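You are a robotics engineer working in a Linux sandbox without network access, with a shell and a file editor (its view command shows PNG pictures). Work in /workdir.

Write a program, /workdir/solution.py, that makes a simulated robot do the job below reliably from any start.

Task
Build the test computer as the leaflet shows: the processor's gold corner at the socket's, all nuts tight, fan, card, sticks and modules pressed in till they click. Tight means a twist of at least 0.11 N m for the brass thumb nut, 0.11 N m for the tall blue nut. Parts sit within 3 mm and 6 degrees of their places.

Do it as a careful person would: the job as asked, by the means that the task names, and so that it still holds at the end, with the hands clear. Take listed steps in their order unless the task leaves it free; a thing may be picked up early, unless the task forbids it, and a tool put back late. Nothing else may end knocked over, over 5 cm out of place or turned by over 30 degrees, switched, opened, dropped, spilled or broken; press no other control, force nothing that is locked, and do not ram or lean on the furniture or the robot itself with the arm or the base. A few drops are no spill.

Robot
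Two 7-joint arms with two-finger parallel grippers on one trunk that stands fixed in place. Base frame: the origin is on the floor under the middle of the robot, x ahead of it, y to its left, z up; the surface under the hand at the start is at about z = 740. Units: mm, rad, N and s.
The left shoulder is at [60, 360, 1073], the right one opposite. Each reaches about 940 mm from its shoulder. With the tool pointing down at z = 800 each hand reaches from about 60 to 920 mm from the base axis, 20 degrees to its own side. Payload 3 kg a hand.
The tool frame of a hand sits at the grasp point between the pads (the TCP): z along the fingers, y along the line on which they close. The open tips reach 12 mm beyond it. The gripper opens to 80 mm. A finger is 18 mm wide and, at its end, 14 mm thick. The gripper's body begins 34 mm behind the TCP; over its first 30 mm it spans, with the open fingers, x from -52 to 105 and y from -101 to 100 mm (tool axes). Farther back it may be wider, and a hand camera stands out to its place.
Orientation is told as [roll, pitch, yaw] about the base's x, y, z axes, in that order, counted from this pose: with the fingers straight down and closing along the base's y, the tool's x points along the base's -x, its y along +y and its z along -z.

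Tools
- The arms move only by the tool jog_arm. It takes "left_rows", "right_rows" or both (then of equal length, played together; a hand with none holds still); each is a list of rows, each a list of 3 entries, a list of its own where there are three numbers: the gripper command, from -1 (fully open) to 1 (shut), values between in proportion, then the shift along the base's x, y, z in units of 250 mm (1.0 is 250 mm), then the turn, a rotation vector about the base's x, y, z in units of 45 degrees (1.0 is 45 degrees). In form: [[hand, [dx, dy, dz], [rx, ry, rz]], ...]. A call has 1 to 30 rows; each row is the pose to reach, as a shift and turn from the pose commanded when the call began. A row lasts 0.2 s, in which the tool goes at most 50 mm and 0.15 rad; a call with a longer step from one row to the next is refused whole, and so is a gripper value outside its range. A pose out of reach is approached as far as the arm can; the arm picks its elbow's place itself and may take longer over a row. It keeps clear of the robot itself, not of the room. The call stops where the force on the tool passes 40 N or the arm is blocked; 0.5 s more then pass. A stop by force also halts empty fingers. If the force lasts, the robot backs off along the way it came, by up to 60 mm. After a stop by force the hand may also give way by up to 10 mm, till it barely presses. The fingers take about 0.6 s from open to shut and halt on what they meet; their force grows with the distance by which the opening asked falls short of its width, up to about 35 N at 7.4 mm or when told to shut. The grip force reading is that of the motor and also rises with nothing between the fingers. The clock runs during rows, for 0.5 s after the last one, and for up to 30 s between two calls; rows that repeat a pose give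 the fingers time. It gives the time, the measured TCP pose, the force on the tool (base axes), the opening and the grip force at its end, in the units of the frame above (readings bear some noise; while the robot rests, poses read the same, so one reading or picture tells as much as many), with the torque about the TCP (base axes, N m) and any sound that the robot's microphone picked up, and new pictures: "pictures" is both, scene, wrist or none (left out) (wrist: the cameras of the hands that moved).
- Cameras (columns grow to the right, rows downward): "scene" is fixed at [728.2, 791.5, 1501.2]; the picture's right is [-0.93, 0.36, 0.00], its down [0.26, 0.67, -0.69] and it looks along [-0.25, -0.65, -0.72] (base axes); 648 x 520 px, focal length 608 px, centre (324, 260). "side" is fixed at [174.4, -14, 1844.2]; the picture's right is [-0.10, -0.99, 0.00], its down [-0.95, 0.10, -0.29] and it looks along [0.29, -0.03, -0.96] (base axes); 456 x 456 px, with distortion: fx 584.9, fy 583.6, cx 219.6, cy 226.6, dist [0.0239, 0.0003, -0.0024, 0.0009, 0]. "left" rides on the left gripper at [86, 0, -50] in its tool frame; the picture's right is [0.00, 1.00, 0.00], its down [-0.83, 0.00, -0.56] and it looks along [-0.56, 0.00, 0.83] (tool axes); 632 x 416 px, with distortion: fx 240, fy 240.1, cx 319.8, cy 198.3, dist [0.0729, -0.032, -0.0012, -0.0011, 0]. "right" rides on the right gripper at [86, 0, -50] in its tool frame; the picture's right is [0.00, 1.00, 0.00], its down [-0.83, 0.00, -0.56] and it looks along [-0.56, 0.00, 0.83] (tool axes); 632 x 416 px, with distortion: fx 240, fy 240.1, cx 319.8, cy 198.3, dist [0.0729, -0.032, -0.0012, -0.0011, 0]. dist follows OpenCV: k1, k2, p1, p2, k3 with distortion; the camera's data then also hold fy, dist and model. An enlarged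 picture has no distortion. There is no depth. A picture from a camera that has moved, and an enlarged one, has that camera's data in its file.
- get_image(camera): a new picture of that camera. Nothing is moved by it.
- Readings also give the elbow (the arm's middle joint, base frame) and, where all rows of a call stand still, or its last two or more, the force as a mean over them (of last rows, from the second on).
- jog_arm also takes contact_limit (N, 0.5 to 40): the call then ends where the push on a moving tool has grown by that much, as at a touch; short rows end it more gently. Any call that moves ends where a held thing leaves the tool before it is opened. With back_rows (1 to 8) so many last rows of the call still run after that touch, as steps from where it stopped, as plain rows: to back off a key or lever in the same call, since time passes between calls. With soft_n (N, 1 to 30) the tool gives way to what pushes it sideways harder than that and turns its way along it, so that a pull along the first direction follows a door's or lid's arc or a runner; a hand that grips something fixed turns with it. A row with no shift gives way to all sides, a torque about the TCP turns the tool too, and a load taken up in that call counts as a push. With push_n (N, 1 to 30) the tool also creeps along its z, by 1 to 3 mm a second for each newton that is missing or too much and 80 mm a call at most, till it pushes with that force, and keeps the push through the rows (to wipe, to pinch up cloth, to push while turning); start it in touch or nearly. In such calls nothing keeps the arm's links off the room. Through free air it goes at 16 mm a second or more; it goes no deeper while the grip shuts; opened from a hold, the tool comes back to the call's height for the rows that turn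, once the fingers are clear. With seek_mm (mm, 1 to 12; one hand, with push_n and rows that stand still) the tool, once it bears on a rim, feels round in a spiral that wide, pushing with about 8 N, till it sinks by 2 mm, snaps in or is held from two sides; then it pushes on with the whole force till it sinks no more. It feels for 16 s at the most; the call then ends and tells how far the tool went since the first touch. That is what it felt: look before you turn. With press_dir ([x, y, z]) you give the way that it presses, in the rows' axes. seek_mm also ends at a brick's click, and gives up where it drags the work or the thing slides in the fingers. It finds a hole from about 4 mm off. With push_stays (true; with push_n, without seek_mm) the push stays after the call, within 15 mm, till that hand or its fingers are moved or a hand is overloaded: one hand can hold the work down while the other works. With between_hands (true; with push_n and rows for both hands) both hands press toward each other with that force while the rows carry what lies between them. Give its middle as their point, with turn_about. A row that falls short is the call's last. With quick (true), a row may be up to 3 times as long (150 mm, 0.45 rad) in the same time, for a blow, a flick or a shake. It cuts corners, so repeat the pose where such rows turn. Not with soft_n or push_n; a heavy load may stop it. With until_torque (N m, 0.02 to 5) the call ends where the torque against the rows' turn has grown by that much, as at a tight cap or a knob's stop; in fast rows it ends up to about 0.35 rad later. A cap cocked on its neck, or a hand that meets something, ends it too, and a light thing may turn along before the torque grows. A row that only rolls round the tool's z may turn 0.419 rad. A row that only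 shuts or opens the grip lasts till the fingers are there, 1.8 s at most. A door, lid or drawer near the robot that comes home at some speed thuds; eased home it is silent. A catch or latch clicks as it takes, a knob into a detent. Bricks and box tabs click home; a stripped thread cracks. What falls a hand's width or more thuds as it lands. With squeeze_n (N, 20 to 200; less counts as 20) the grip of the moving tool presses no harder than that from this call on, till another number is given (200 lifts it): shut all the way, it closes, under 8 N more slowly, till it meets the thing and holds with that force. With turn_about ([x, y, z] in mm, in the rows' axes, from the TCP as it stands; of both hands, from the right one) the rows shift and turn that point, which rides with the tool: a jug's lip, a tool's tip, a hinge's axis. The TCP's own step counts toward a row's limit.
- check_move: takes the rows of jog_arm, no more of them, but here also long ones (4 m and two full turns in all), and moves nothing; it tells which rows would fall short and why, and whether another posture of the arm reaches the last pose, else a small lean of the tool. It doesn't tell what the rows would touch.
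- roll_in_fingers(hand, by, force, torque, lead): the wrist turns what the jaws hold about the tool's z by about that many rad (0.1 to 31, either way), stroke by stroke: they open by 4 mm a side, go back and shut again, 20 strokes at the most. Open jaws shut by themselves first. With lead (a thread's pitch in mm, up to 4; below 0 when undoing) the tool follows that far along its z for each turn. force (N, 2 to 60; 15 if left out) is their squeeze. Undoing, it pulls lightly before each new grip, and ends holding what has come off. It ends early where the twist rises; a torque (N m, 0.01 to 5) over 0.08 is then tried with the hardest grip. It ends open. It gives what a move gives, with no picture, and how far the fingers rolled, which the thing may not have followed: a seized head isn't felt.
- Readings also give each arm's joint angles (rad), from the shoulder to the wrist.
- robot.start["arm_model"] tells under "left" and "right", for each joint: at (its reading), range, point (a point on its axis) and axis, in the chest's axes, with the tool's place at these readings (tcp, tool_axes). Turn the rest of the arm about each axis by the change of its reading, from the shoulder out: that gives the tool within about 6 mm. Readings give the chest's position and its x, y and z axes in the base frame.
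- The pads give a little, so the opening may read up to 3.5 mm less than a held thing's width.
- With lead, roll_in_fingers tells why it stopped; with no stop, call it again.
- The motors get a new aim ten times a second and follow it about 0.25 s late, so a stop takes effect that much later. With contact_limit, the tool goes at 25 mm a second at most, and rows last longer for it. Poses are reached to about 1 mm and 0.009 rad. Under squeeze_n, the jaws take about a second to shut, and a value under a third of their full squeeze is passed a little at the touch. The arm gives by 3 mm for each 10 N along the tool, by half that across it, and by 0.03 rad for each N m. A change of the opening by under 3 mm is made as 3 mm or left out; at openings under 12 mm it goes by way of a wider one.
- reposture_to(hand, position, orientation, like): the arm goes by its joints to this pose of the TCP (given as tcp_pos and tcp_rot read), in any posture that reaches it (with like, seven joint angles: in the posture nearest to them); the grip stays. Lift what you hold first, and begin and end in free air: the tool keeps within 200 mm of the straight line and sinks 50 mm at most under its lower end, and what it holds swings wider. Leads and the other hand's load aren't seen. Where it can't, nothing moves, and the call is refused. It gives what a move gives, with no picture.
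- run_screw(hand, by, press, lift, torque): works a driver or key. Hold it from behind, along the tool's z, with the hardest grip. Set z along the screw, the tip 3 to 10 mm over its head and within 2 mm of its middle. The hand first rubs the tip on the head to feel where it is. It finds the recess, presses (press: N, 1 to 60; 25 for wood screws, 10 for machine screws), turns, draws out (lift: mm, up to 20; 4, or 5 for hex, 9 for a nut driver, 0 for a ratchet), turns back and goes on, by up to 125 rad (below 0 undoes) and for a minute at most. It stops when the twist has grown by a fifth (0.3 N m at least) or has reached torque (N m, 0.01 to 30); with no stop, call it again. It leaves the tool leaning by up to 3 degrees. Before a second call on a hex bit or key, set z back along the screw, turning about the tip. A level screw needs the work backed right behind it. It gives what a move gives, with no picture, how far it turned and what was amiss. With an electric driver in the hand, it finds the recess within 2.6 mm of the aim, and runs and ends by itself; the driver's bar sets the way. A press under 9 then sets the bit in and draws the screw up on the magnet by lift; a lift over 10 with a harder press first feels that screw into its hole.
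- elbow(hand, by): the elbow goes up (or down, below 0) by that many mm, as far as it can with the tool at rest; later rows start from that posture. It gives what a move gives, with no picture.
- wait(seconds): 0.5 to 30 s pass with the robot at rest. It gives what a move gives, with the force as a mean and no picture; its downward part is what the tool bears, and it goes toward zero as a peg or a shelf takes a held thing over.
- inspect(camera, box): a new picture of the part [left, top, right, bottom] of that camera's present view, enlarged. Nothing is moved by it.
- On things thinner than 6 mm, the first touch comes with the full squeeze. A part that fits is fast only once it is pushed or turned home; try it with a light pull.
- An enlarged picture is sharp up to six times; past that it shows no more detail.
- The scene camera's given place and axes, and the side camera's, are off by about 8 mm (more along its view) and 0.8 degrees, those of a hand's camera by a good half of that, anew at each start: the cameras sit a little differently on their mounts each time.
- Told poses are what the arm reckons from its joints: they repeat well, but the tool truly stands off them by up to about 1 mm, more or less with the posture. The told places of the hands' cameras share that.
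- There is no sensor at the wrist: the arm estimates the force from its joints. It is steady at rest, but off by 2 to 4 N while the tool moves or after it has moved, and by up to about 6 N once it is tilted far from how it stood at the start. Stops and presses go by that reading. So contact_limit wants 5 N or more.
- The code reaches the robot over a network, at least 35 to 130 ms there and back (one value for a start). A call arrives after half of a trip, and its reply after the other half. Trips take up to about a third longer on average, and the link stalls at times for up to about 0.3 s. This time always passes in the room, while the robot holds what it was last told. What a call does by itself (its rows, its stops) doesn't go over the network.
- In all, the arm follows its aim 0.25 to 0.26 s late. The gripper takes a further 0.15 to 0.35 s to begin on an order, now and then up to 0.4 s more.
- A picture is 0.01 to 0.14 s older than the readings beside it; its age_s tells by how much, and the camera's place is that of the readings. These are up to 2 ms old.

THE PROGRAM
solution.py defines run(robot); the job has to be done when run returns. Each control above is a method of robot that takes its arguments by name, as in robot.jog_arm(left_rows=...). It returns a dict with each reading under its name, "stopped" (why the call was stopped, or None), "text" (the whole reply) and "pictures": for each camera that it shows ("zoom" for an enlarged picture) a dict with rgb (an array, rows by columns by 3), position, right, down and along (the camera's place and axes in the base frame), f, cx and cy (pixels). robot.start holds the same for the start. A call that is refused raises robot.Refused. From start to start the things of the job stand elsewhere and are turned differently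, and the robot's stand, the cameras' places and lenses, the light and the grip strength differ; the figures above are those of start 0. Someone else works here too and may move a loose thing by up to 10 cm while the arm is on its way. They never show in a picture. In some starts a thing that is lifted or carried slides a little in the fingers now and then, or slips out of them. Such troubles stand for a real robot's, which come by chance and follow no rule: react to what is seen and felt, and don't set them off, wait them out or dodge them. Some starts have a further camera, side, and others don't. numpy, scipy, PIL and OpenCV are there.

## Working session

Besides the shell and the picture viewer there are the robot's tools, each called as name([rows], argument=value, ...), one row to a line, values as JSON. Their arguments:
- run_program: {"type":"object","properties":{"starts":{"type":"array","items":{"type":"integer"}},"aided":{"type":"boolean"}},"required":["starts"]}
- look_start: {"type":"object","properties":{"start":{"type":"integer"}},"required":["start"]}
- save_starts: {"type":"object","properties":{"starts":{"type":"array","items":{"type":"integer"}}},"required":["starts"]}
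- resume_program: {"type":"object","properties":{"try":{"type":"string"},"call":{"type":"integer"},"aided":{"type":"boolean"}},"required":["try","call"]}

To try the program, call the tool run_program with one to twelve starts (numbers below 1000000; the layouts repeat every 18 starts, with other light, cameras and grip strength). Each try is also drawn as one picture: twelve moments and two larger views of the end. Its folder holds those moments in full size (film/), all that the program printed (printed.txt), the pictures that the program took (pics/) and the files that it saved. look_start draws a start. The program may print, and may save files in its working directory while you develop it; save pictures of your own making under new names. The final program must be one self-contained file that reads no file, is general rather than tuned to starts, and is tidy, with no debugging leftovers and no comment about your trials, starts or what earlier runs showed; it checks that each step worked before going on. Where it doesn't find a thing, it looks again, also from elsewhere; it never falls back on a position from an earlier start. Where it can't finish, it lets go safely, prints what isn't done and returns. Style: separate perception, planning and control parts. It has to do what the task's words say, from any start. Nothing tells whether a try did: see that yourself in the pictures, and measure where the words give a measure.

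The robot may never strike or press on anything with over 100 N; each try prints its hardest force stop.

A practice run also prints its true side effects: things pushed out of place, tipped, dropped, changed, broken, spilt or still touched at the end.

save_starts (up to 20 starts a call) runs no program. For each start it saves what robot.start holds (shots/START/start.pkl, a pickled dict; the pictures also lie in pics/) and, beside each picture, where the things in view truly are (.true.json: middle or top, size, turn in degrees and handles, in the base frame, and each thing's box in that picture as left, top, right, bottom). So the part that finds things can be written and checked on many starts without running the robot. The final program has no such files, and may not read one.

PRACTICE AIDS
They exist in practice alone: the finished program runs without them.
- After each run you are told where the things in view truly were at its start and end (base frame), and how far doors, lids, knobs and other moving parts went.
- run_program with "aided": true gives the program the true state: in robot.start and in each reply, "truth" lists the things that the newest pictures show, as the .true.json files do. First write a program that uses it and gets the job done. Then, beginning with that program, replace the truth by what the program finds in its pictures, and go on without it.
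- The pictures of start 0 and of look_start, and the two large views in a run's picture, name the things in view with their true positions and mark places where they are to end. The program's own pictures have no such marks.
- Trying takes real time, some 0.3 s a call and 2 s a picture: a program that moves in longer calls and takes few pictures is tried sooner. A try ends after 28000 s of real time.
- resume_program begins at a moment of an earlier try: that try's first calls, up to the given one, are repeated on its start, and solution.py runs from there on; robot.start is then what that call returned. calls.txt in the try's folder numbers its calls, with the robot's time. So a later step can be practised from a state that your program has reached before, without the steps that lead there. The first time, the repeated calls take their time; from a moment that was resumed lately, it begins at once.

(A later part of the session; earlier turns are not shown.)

```bash
cd /workdir; cat > dev/lg.sh <<'EOF'
#!/bin/bash
# lg.sh RUN_start from to [width]
awk -F'[][]' -v a=$2 -v b=$3 '$2>=a && $2<=b' /workdir/runs/$1/log.txt | sed -e 's/ T [-0-9. ]* w / w /' | cut -c1-${4:-150}
EOF
chmod +x dev/lg.sh; dev/lg.sh 022_start72 172 215; echo; dev/lg.sh 022_start72 465 503
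```

```text
[172] seated v72 spacer 0.88 [-0.1 0.3 1. -0. 0.2 0. ]
[172] == mainboard 1 sim 216 real 267 cpu 53
[172] TRANSFER mainboard left 1.8 (830,408,756 y-1 p-8) -> (624,62,802 y-180 p-8) PLACE [ 0. 32. 15.5]
[173] l  5r g80  > 600.0 99.7 1010.3 | -0.2 -0.1 -30.1 | F -1 1 1 w 79.9 E 304 1364 
[174] l reposture_to  positio=[600.0, 100.0, 1010.0] orienta=[0.0, 0.0, -2.517060079761876] like=[0.4487981813185232, 0.21245669127354164, 6.607182052
[175] l  7r g80  > 564.5 61.5 921.9 | -0.1 -7.8 179.8 | F 0 1 1 w 79.9 E 281 1340 
[177] build v73 True 0.62 [625.69 29.56 740. 0. 0. 0. ] d [ 1.39 -0.3 ]
[178] l  28r g34  > 680.0 408.4 825.1 | -0.2 -8.0 -0.8 | F -1 1 2 w 34.3 E 316 1294 
[179] l  6r g34  > 830.2 408.1 821.3 | 0.0 -8.1 -0.9 | F -0 0 0 w 34.3 E 328 1182 
[181] again v74 mainboard True 0.74 d [ 0.2 0.2 -0.1] [ 0. 0. -0.1]
[182] l  3r g18  > 830.2 409.0 781.7 | 0.0 -8.1 -0.8 | F -1 1 2 w 18.3 E 331 1158 
[183] l  6r g18 contact=10 > 830.3 408.6 756.5 | 0.0 -8.1 -0.9 | F -0 1 1 w 18.3 E 333 1141 
[184] l  3r g0  > 830.4 408.5 756.5 | 0.1 -8.1 -0.9 | F 0 1 1 w 10.6 E 333 1141 
[186] sight v75 mainboard 0.81 [-0.1 0. -0.1 -0.1 0.1 -0. ]
[187] l  4r g0  > 829.7 408.5 771.9 | 0.0 -8.0 -0.8 | F -0 2 -3 w 10.6 E 332 1152 
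[188] l  28r g0  > 604.5 336.9 841.8 | 3.0 -3.5 -37.9 | F -1 2 1 w 0.0 E 311 1338 row 15: the held thing left the tool
[189] l  3r g18  > 604.5 337.0 841.7 | 2.9 -3.6 -37.8 | F -1 2 1 w 18.0 E 311 1338 
[189] TROUBLE the mainboard slipped out of the fingers
[190] l  5r g18 contact=15 > 604.5 336.9 887.0 | 2.9 -3.6 -37.8 | F -1 0 1 w 18.0 E 321 1357 
[190] == mainboard 1 sim 254 real 297 cpu 59
[191] l  7r g80  > 607.7 336.6 925.8 | 0.2 22.1 0.4 | F -1 1 1 w 80.0 E 305 1329 
[194] id v77 mainboard 0.7 [625.1 385.8 756.1] yaw -207 tilt 7
[194] TRANSFER mainboard left 3.1 (611,359,775 y-27 p9) -> (626,62,802 y-180 p12) PLACE [ 0. 32. 15.5]
[195] l  27r g80  > 565.7 61.1 921.6 | -0.1 12.0 179.8 | F -1 1 2 w 80.0 E 279 1358 
[197] build v78 True 0.56 [625.53 29.83 740. 0. 0. 0.1 ] d [-0.16 0.26]
[198] l  23r g34  > 611.2 358.9 839.8 | -6.1 9.0 -27.5 | F -0 1 1 w 33.9 E 303 1316 
[200] again v79 mainboard True 0.66 d [ 0.2 0.2 -0. ] [ 0. -0.1 0. ]
[201] l  3r g18  > 611.3 359.5 800.6 | -6.1 9.0 -27.5 | F -0 1 2 w 17.9 E 300 1297 
[202] l  6r g18 contact=10 > 610.7 359.4 774.7 | -6.1 9.0 -27.5 | F -0 1 1 w 17.9 E 298 1283 
[203] l  3r g0  > 610.8 359.3 774.6 | -5.8 9.4 -27.5 | F -0 2 1 w 10.6 E 297 1282 
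[205] sight v80 mainboard 0.88 [-0. 0. 0.3 -0. 0. 0. ]
[206] l  4r g0  > 611.1 359.2 790.7 | -6.0 9.3 -27.5 | F 0 1 -2 w 10.6 E 295 1290 
[207] l  28r g0  > 626.0 61.4 841.3 | 0.4 12.4 -179.8 | F -0 1 -1 w 10.6 E 251 1302 
[209] sight v81 mainboard 0.83 [ 0. -0.4 0.4 0.9 -1.1 -0.1]
[210] l  1r g0  > 625.9 61.1 840.9 | 1.3 13.4 179.9 | F -0 1 -2 w 10.6 E 252 1302 
[212] sight v82 mainboard 0.83 [ 0.1 -0. 0.4 0.9 -1.1 0. ]
[213] l  3r g0  > 625.4 61.8 812.9 | 1.1 13.3 179.9 | F -1 0 -3 w 10.6 E 245 1288 
[214] l  6r g0 contact=6 > 625.9 62.0 798.5 | 1.1 13.4 179.9 | F 0 1 -2 w 10.6 E 242 1279 row 6: TOUCH
[214] height mainboard 0.6 xy [0.1 0.4]
[215] l  3r g18  > 625.9 62.0 798.5 | 1.1 13.4 179.9 | F 0 1 1 w 17.6 E 242 1279 

[465] build v142 True 0.75 [627.2 29.62 782.56 -0.02 -0.1 -0.15] d [ 0.05 -0.63]
[466] r  3r g0  > 627.4 11.6 837.1 | -0.3 4.1 89.9 | F 0 -0 -1 w 55.7 E -246 1256 
[467] r  8r g0 contact=6 > 627.1 11.7 815.1 | -0.3 4.1 89.9 | F -0 -1 3 w 55.7 E -243 1244 
[467] height heat sink -0.2 xy [ 0.1 -0. ]
[468] r  3r g64  > 627.1 11.7 812.8 | -0.3 4.1 89.9 | F 0 -0 -0 w 63.7 E -242 1243 
[469] r  6r g64  > 626.6 11.0 878.2 | -0.3 4.0 89.9 | F 0 -0 -0 w 63.7 E -253 1275 
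[471] seated v143 heat sink 0.71 [-0.5 -0.1 -0.5 0.1 -0. 0. ]
[471] == blue nut 2 sim 896 real 1290 cpu 101
[471] TRANSFER blue nut right 18.3 (414,-76,755 y-195 p45) -> (629,-41,842 y-225 p-36) PLACE [-3.5 0. 31.9]
[472] r  15r g43  > 414.0 -75.4 818.9 | -0.4 45.6 164.1 | F 1 -2 0 w 42.7 E -248 1354 
[474] again v144 blue nut True 0.78 d [ 1.6 -0.8 0. ] [-0. 0. 0.1]
[475] r  3r g27  > 416.0 -77.1 780.3 | 0.2 45.8 165.0 | F 0 1 -0 w 26.7 E -228 1332 
[476] r  6r g27 contact=10 > 415.7 -76.5 754.9 | 0.1 45.9 164.9 | F 2 1 3 w 26.7 E -212 1315 
[477] r  3r g0  > 415.4 -76.6 754.9 | 0.0 45.5 164.9 | F 0 1 4 w 18.2 E -213 1316 
[479] sight v145 blue nut 0.71 [-0.2 0.1 -0.5 0.3 1.1 -0.3]
[480] r  4r g0  > 415.2 -76.7 770.7 | 0.0 45.4 164.9 | F 1 1 0 w 18.2 E -221 1326 
[481] r  16r g0  > 629.5 -40.9 878.9 | 0.1 -35.6 135.1 | F 1 0 0 w 18.2 E -346 1243 
[483] sight v146 blue nut 0.75 [ 0.2 -0.1 -0.1 0.1 -0.6 0. ]
[485] build v148 True 0.7 [627.43 29.86 782.56 -0.02 -0.1 -0.16] d [0.23 0.24]
[486] r  3r g0  > 630.1 -42.4 853.0 | 0.3 -35.0 135.0 | F 2 1 -0 w 18.2 E -344 1232 
[487] r  7r g0 contact=6 > 630.3 -42.5 845.0 | 0.3 -35.1 135.0 | F 0 1 -1 w 18.2 E -344 1227 row 5: TOUCH
[487] height blue nut 11.1 xy [ 0.5 -0.9]
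[488] r  2r g0 push_n=8 seek_mm=3 > 629.4 -40.8 837.7 | -0.1 -35.2 135.1 | F 1 2 1 w 18.2 E -344 1224 the right went: [-1.3, 1.7, -7.4] | row 2: SANK/
[488] height blue nut 3.8 xy [-0.3 1. ]
[489] r  3r g27  > 629.4 -40.9 837.7 | -0.1 -35.2 135.1 | F 0 1 0 w 26.2 E -344 1224 
[490] r  6r g27  > 629.2 -41.3 902.1 | 0.0 -35.2 135.1 | F 0 1 0 w 26.2 E -348 1255 
[492] seated v149 blue nut 0.62 [ 0.1 -0.4 2.9 0.5 0.9 0. ]
[492] == blue nut 2 sim 929 real 1333 cpu 107
[492] sweep 7.2 right 34.5 164 -16
[493] r  7r g27  > 627.7 -39.4 891.7 | -0.2 0.1 164.4 | F 0 -0 -1 w 26.2 E -305 1296 
[495] build v150 False 0.39 [627.43 29.86 782.56 -0.02 -0.1 -0.16] d [0. 0.]
[495] TROUBLE the build is not where it was
[496] r  24r g27  > 620.3 -360.1 1039.8 | 0.3 0.0 0.0 | F 0 -0 -0 w 26.2 E -362 1383 
[497] l  12r g80  > 618.2 29.3 1043.5 | 0.0 21.9 0.1 | F -0 2 2 w 80.0 E 253 1293 
[499] find_build True [628.3 28.06 782.57 -0.02 -0.1 -0.13]
[499] == blue nut 2 sim 945 real 1345 cpu 110
[499] sweep 6.3 left 30.0 10 -170
[500] l  5r g27  > 628.6 -43.6 889.2 | 0.0 0.0 9.6 | F 0 1 2 w 26.2 E 209 1272 
[502] build v152 False 0.36 [628.3 28.06 782.57 -0.02 -0.1 -0.13] d [0. 0.]
[502] TROUBLE the build is not where it was
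[503] l  5r g27 contact=15 > 629.1 -43.7 933.8 | -0.1 0.0 9.5 | F -2 1 1 w 26.2 E 217 1289 
```

```bash
cd /workdir; dev/lg.sh 022_start73 415 490 260 | grep -v "sight\|again"; echo; dev/lg.sh 022_start78 428 460 260 | grep -v "sight\|again"
```

```text
[415] == processor 1 sim 902 real 1264 cpu 119
[415] TRANSFER processor right 35.9 (572,-211,766 y90 p-28) -> (620,-36,802 y89 p-28) PLACE [ 0. -0.7 12.3]
[416] r  1r g58  > 648.6 -480.8 838.5 | 0.1 4.4 0.2 | F -1 2 -3 w 58.2 E -403 1306 
[417] r  18r g64  > 571.8 -211.1 831.4 | 0.0 -28.2 89.5 | F -1 -0 1 w 64.1 E -426 1319 
[420] r  3r g48  > 572.9 -210.4 792.8 | 0.0 -28.2 89.9 | F -2 2 0 w 48.2 E -432 1293 
[421] r  6r g48 contact=10 > 572.6 -210.4 766.5 | 0.0 -28.2 90.0 | F -2 -0 0 w 48.2 E -436 1275 
[422] r  3r g0  > 572.5 -210.5 766.6 | 0.1 -28.2 90.0 | F -2 -0 1 w 38.6 E -436 1275 
[425] r  4r g0  > 572.9 -211.2 782.5 | 0.1 -28.2 90.0 | F -2 1 -1 w 38.6 E -435 1286 
[426] r  10r g0  > 619.7 -35.7 837.4 | 0.0 -28.3 89.6 | F 0 0 -1 w 38.6 E -344 1275 
[429] r  1r g0  > 619.5 -37.4 838.9 | 0.0 -32.9 89.6 | F -0 1 -2 w 38.6 E -364 1268 
[432] r  1r g0  > 619.2 -36.4 837.2 | 0.0 -28.5 89.6 | F 1 2 -1 w 38.6 E -346 1274 
[435] r  1r g0  > 619.7 -36.9 838.7 | -0.2 -32.9 89.8 | F -0 1 -1 w 38.6 E -360 1269 
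[438] build v134 True 0.76 [620.1 -19.19 783.04 -0.04 0.01 -0.7 ] d [ 0.38 -1.71]
[439] r  3r g0  > 620.5 -38.3 811.1 | -0.3 -32.8 89.8 | F 2 1 1 w 38.6 E -359 1252 
[440] r  3r g0 contact=6 > 619.9 -37.9 803.1 | -0.2 -32.8 89.7 | F 1 3 3 w 38.6 E -359 1247 
[440] height processor 0.2 xy [-0. 0.5]
[441] r  3r g48  > 620.2 -37.9 802.2 | 0.3 -32.5 89.4 | F 0 0 1 w 47.6 E -357 1246 
[442] r  6r g48  > 619.9 -38.3 866.7 | 0.3 -32.5 89.4 | F -0 1 -2 w 47.6 E -362 1286 
[444] seated v135 processor 0.62 [-0.1 -0.3 -0.2 0.7 -0.2 0. ]
[444] == heat sink 1 sim 935 real 1298 cpu 121
[444] TRANSFER heat sink right 2.9 (547,-501,762 y-111 p0) -> (620,-37,818 y89 p0) PLACE [ 0. 0. 22.]
[445] r  28r g80  > 548.9 -485.9 855.4 | -0.2 1.0 -103.8 | F 0 1 -0 w 79.8 E -378 1357 
[446] r  3r g80  > 546.8 -500.9 827.5 | 0.1 0.0 -110.6 | F -0 1 -0 w 79.8 E -379 1344 
[449] r  3r g64  > 547.6 -500.5 787.7 | 0.0 -0.1 -110.5 | F -1 1 -0 w 63.8 E -382 1323 
[450] r  6r g64 contact=10 > 548.0 -500.4 761.5 | 0.0 -0.1 -110.5 | F -0 1 2 w 63.8 E -385 1307 
[451] r  3r g0  > 547.9 -500.4 761.6 | 0.0 0.0 -110.5 | F 0 1 2 w 55.7 E -385 1308 
[454] r  4r g0  > 547.2 -500.3 777.8 | 0.0 -0.1 -110.5 | F 1 1 -4 w 55.7 E -383 1317 
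[455] r  28r g0  > 610.2 -101.4 862.6 | 0.0 0.1 62.5 | F -2 2 -2 w 55.7 E -305 1315 
[456] r  4r g0  > 619.8 -36.7 864.0 | -0.2 0.0 90.0 | F 0 1 0 w 55.7 E -290 1291 
[460] build v140 True 0.68 [619.76 -20.24 783.04 -0.04 0.01 -0.31] d [-0.34 -1.05]
[461] r  3r g0  > 620.3 -37.3 834.0 | -0.1 0.2 93.1 | F -2 1 -1 w 55.7 E -287 1276 
[462] r  28r g0  > 557.7 -438.6 852.6 | 0.0 0.0 -83.5 | F -2 1 -1 w 55.7 E -364 1357 
[463] r  7r g0  > 547.6 -500.3 798.5 | 0.2 -0.1 -110.5 | F -1 2 -1 w 55.7 E -376 1329 
[466] r  3r g0  > 547.5 -500.7 777.3 | 0.1 -0.1 -110.5 | F -0 1 -1 w 55.7 E -378 1317 
[467] r  7r g0 contact=6 > 547.6 -500.4 761.5 | 0.1 -0.1 -110.5 | F -0 2 0 w 55.7 E -380 1307 row 7: TOUCH
[467] height heat sink -0.1 xy [ 0. -0.2]
[468] r  3r g64  > 547.6 -500.4 761.4 | 0.1 -0.1 -111.0 | F 1 1 1 w 64.7 E -380 1307 
[469] r  6r g64  > 547.6 -500.1 826.6 | 0.1 -0.1 -111.0 | F 0 2 -1 w 64.7 E -373 1343 
[471] TROUBLE the right hand did not arrive: out of reach
[472] r  5r g64 contact=15 > 547.2 -500.0 871.3 | 0.1 -0.1 -111.0 | F 0 1 -2 w 64.7 E -374 1362 
[472] == heat sink 1 sim 984 real 1343 cpu 122
[472] TRANSFER heat sink right 9.2 (548,-501,762 y69 p24) -> (620,-37,817 y87 p23) PLACE [ 0. 0. 22.]
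[473] r  10r g80  > 600.0 -159.9 1009.7 | -0.4 0.2 -40.9 | F -0 1 0 w 79.5 E -313 1373 
[474] r reposture_to  positio=[600.0, -160.0, 1010.0] orienta=[0.0, 0.0, 1.2053903086022655] like=[0.35456500739045677, 0.1460807922302652, -4.3495373098570865e-06, 2.0468338151904417, -6.823769294960135e-05, 0.9486429916814494, -0.8508560140539458] > 599.8 -1
[475] r  28r g80  > 598.6 -160.2 1396.0 | -0.3 0.1 69.0 | F -1 1 -1 w 79.5 E -288 1322 right hand out of reach, approached as far as the arm can: row 11 (row 11: the arm is stretched; short by 4.0 mm and 0.0 rad)
[476] r  28r g80  > 598.2 -161.0 1396.7 | -0.3 0.1 69.0 | F -1 3 -2 w 79.5 E -287 1321 right hand out of reach, approached as far as the arm can: row 1 (row 1: the arm is stretched; short by 38.0 mm and 0.0 rad)
[477] r  28r g80  > 597.4 -161.5 1398.4 | -0.3 0.1 69.0 | F -2 1 -2 w 79.5 E -285 1317 right hand out of reach, approached as far as the arm can: row 1 (row 1: the arm is stretched; short by 39.0 mm and 0.017 rad)
[478] r  28r g80  > 596.6 -161.9 1399.0 | -0.3 0.1 69.0 | F -2 0 -2 w 79.5 E -286 1320 right hand out of reach, approached as far as the arm can: row 1 (row 1: the arm is stretched; short by 37.0 mm and 0.017 rad)
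[479] r  25r g80  > 557.9 -425.5 1446.9 | -0.3 18.8 69.2 | F -1 1 -1 w 79.5 E -349 1333 right hand out of reach, approached as far as the arm can: row 8 (row 8: the arm is stretched; short by 39.0 mm and 0.052 rad)
[479] TROUBLE the right hand did not arrive: out of reach
[479] == heat sink 1 sim 1002 real 1356 cpu 124
[479] TRANSFER heat sink right 15.2 (548,-501,762 y69 p24) -> (620,-37,817 y87 p23) PLACE [ 0. 0. 22.]
[480] r  19r g80  > 557.4 -425.6 1447.1 | -0.4 18.7 69.2 | F 0 2 -1 w 79.5 E -347 1340 right hand out of reach, approached as far as the arm can: row 1 (row 1: the arm is stretched; short by 38.0 mm and 0.0 rad)
[480] TROUBLE the right hand did not arrive: out of reach
[480] == heat sink 1 sim 1004 real 1359 cpu 126
[480] TRANSFER heat sink right 16.4 (548,-501,762 y-111 p-0) -> (620,-37,817 y87 p0) PLACE [ 0. 0. 22.]
[481] r  13r g80  > 600.6 -160.0 1010.1 | -0.5 18.9 69.2 | F -2 0 0 w 79.5 E -285 1355 
[482] r reposture_to  positio=[600.0, -160.0, 1010.0] orienta=[0.0, 0.0, -0.7163144958408472] like=[0.35453001744536267, 0.1458876766252515, -1.3736668682262507e-05, 2.0470953360000146, -6.65329233904319e-05, 0.9485745866588412, 1.070803507084095] > 600.2 -160
[483] r  13r g80  > 547.5 -500.3 826.3 | 0.0 0.0 -110.7 | F -0 1 3 w 79.5 E -379 1343 
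[486] r  3r g64  > 547.8 -500.0 787.3 | 0.0 0.0 -110.6 | F -2 2 -0 w 64.7 E -382 1323 
[487] r  6r g64 contact=10 > 547.4 -500.0 761.9 | 0.0 0.0 -110.6 | F -2 3 1 w 64.7 E -385 1308 
[488] r  3r g0  > 547.5 -500.0 761.8 | 0.0 0.0 -111.0 | F -1 3 1 w 55.7 E -385 1308 

[428] l  6r g27 contact=10 > 361.5 -134.9 754.7 | 0.2 45.5 -103.6 | F 1 2 6 w 27.0 E 91 1183 stops so far: 1, the hardest at 40 N
[429] l  3r g0  > 360.7 -135.8 755.0 | 0.1 45.6 -103.8 | F -3 2 8 w 17.9 E 91 1182 stops so far: 1, the hardest at 40 N
[432] l  4r g0  > 361.5 -135.5 769.0 | 0.2 45.5 -103.6 | F 0 2 -0 w 17.9 E 94 1192 stops so far: 1, the hardest at 40 N
[433] l  17r g0  > 575.4 -38.1 877.1 | -0.1 -37.0 -135.9 | F -1 1 0 w 17.9 E 321 1248 stops so far: 1, the hardest at 40 N
[437] build v136 True 0.69 [573.75 -70.59 782.69 -0.02 0.01 0.18] d [0.35 1.52]
[438] l  3r g0  > 576.9 -38.6 844.3 | -0.2 -38.4 -138.7 | F -2 -2 -2 w 17.9 E 317 1223 stops so far: 1, the hardest at 40 N
[439] l  19r g0  > 361.5 -136.7 791.7 | 0.1 45.7 -103.7 | F -0 0 3 w 16.7 E 99 1204 stops so far: 1, the hardest at 40 N
[442] l  3r g0  > 360.8 -136.3 768.8 | -0.1 48.0 -103.7 | F 0 -0 4 w 16.7 E 89 1182 stops so far: 1, the hardest at 40 N
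[443] l  6r g0 contact=6 > 361.5 -136.0 754.6 | -0.1 48.0 -103.7 | F -1 0 3 w 16.7 E 86 1172 stops so far: 1, the hardest at 40 N | row 6: TOUCH
[443] height blue nut 1.1 xy [0.3 0.5]
[444] l  3r g27  > 361.4 -136.0 754.6 | -0.1 48.0 -103.7 | F -1 0 2 w 27.0 E 86 1172 stops so far: 1, the hardest at 40 N
[445] l  6r g27  > 361.1 -135.8 819.9 | -0.1 47.9 -103.7 | F 2 1 -0 w 27.0 E 101 1213 stops so far: 1, the hardest at 40 N
[447] TROUBLE the left hand did not arrive: out of reach
[448] l  5r g27 contact=15 > 361.5 -136.2 864.4 | -0.1 47.9 -103.7 | F 0 0 1 w 27.0 E 111 1235 stops so far: 1, the hardest at 40 N
[448] == blue nut 2 sim 940 real 1337 cpu 107
[448] TRANSFER blue nut left 25.7 (361,-134,754 y-103 p42) -> (577,-40,837 y-163 p-36) PLACE [-2.9 0. 30.4]
[449] l  2r g43  > 360.9 -134.7 818.9 | 0.2 41.7 -102.7 | F 0 0 1 w 42.9 E 115 1233 stops so far: 1, the hardest at 40 N
[452] l  3r g27  > 361.2 -134.7 779.7 | 0.1 41.7 -102.7 | F 0 0 -1 w 27.0 E 106 1210 stops so far: 1, the hardest at 40 N
[453] l  6r g27 contact=10 > 360.8 -135.5 754.9 | -0.4 41.5 -103.0 | F -1 -1 7 w 27.0 E 100 1195 stops so far: 1, the hardest at 40 N
[454] l  3r g0  > 361.2 -135.8 754.8 | -0.2 41.5 -102.9 | F 1 -1 7 w 16.7 E 100 1195 stops so far: 1, the hardest at 40 N
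[457] l  4r g0  > 361.1 -134.9 770.2 | -0.3 41.5 -103.0 | F 1 -0 -1 w 16.7 E 104 1205 stops so far: 1, the hardest at 40 N
[458] l  21r g0  > 577.4 -40.2 870.1 | -0.1 -49.2 -169.0 | F 0 -1 1 w 16.7 E 262 1137 stops so far: 1, the hardest at 40 N
[459] l  21r g0  > 361.4 -136.2 791.3 | 0.2 41.2 -102.6 | F 0 0 4 w 16.7 E 109 1218 stops so far: 1, the hardest at 40 N
```

```bash
cd /workdir; ls; wc -l src/*; cat dev/cfg.json; ls runs | tail -20
```

```text
__pycache__
dev
mosaic.py
pics
runs
shots
solution.py
src
start0
v
    24 src/00_head.py
   195 src/10_geom.py
    42 src/20_robot.py
   202 src/22_parts.py
   236 src/30_view.py
    14 src/32_camera.py
   188 src/34_find.py
   124 src/36_scene.py
   125 src/40_arm.py
    64 src/42_clear.py
   341 src/44_plan.py
   135 src/50_hand.py
   108 src/52_eyes.py
   323 src/54_handling.py
   135 src/60_job.py
  2256 total
{}
013_start0
014_start0
015_start0
016_start0
017_start0
018_start54
018_start55
018_start56
018_start57
018_start58
018_start59
019_start3
020_start72
020_start73
021_start73
022_start72
022_start73
022_start76
022_start77
022_start78
```

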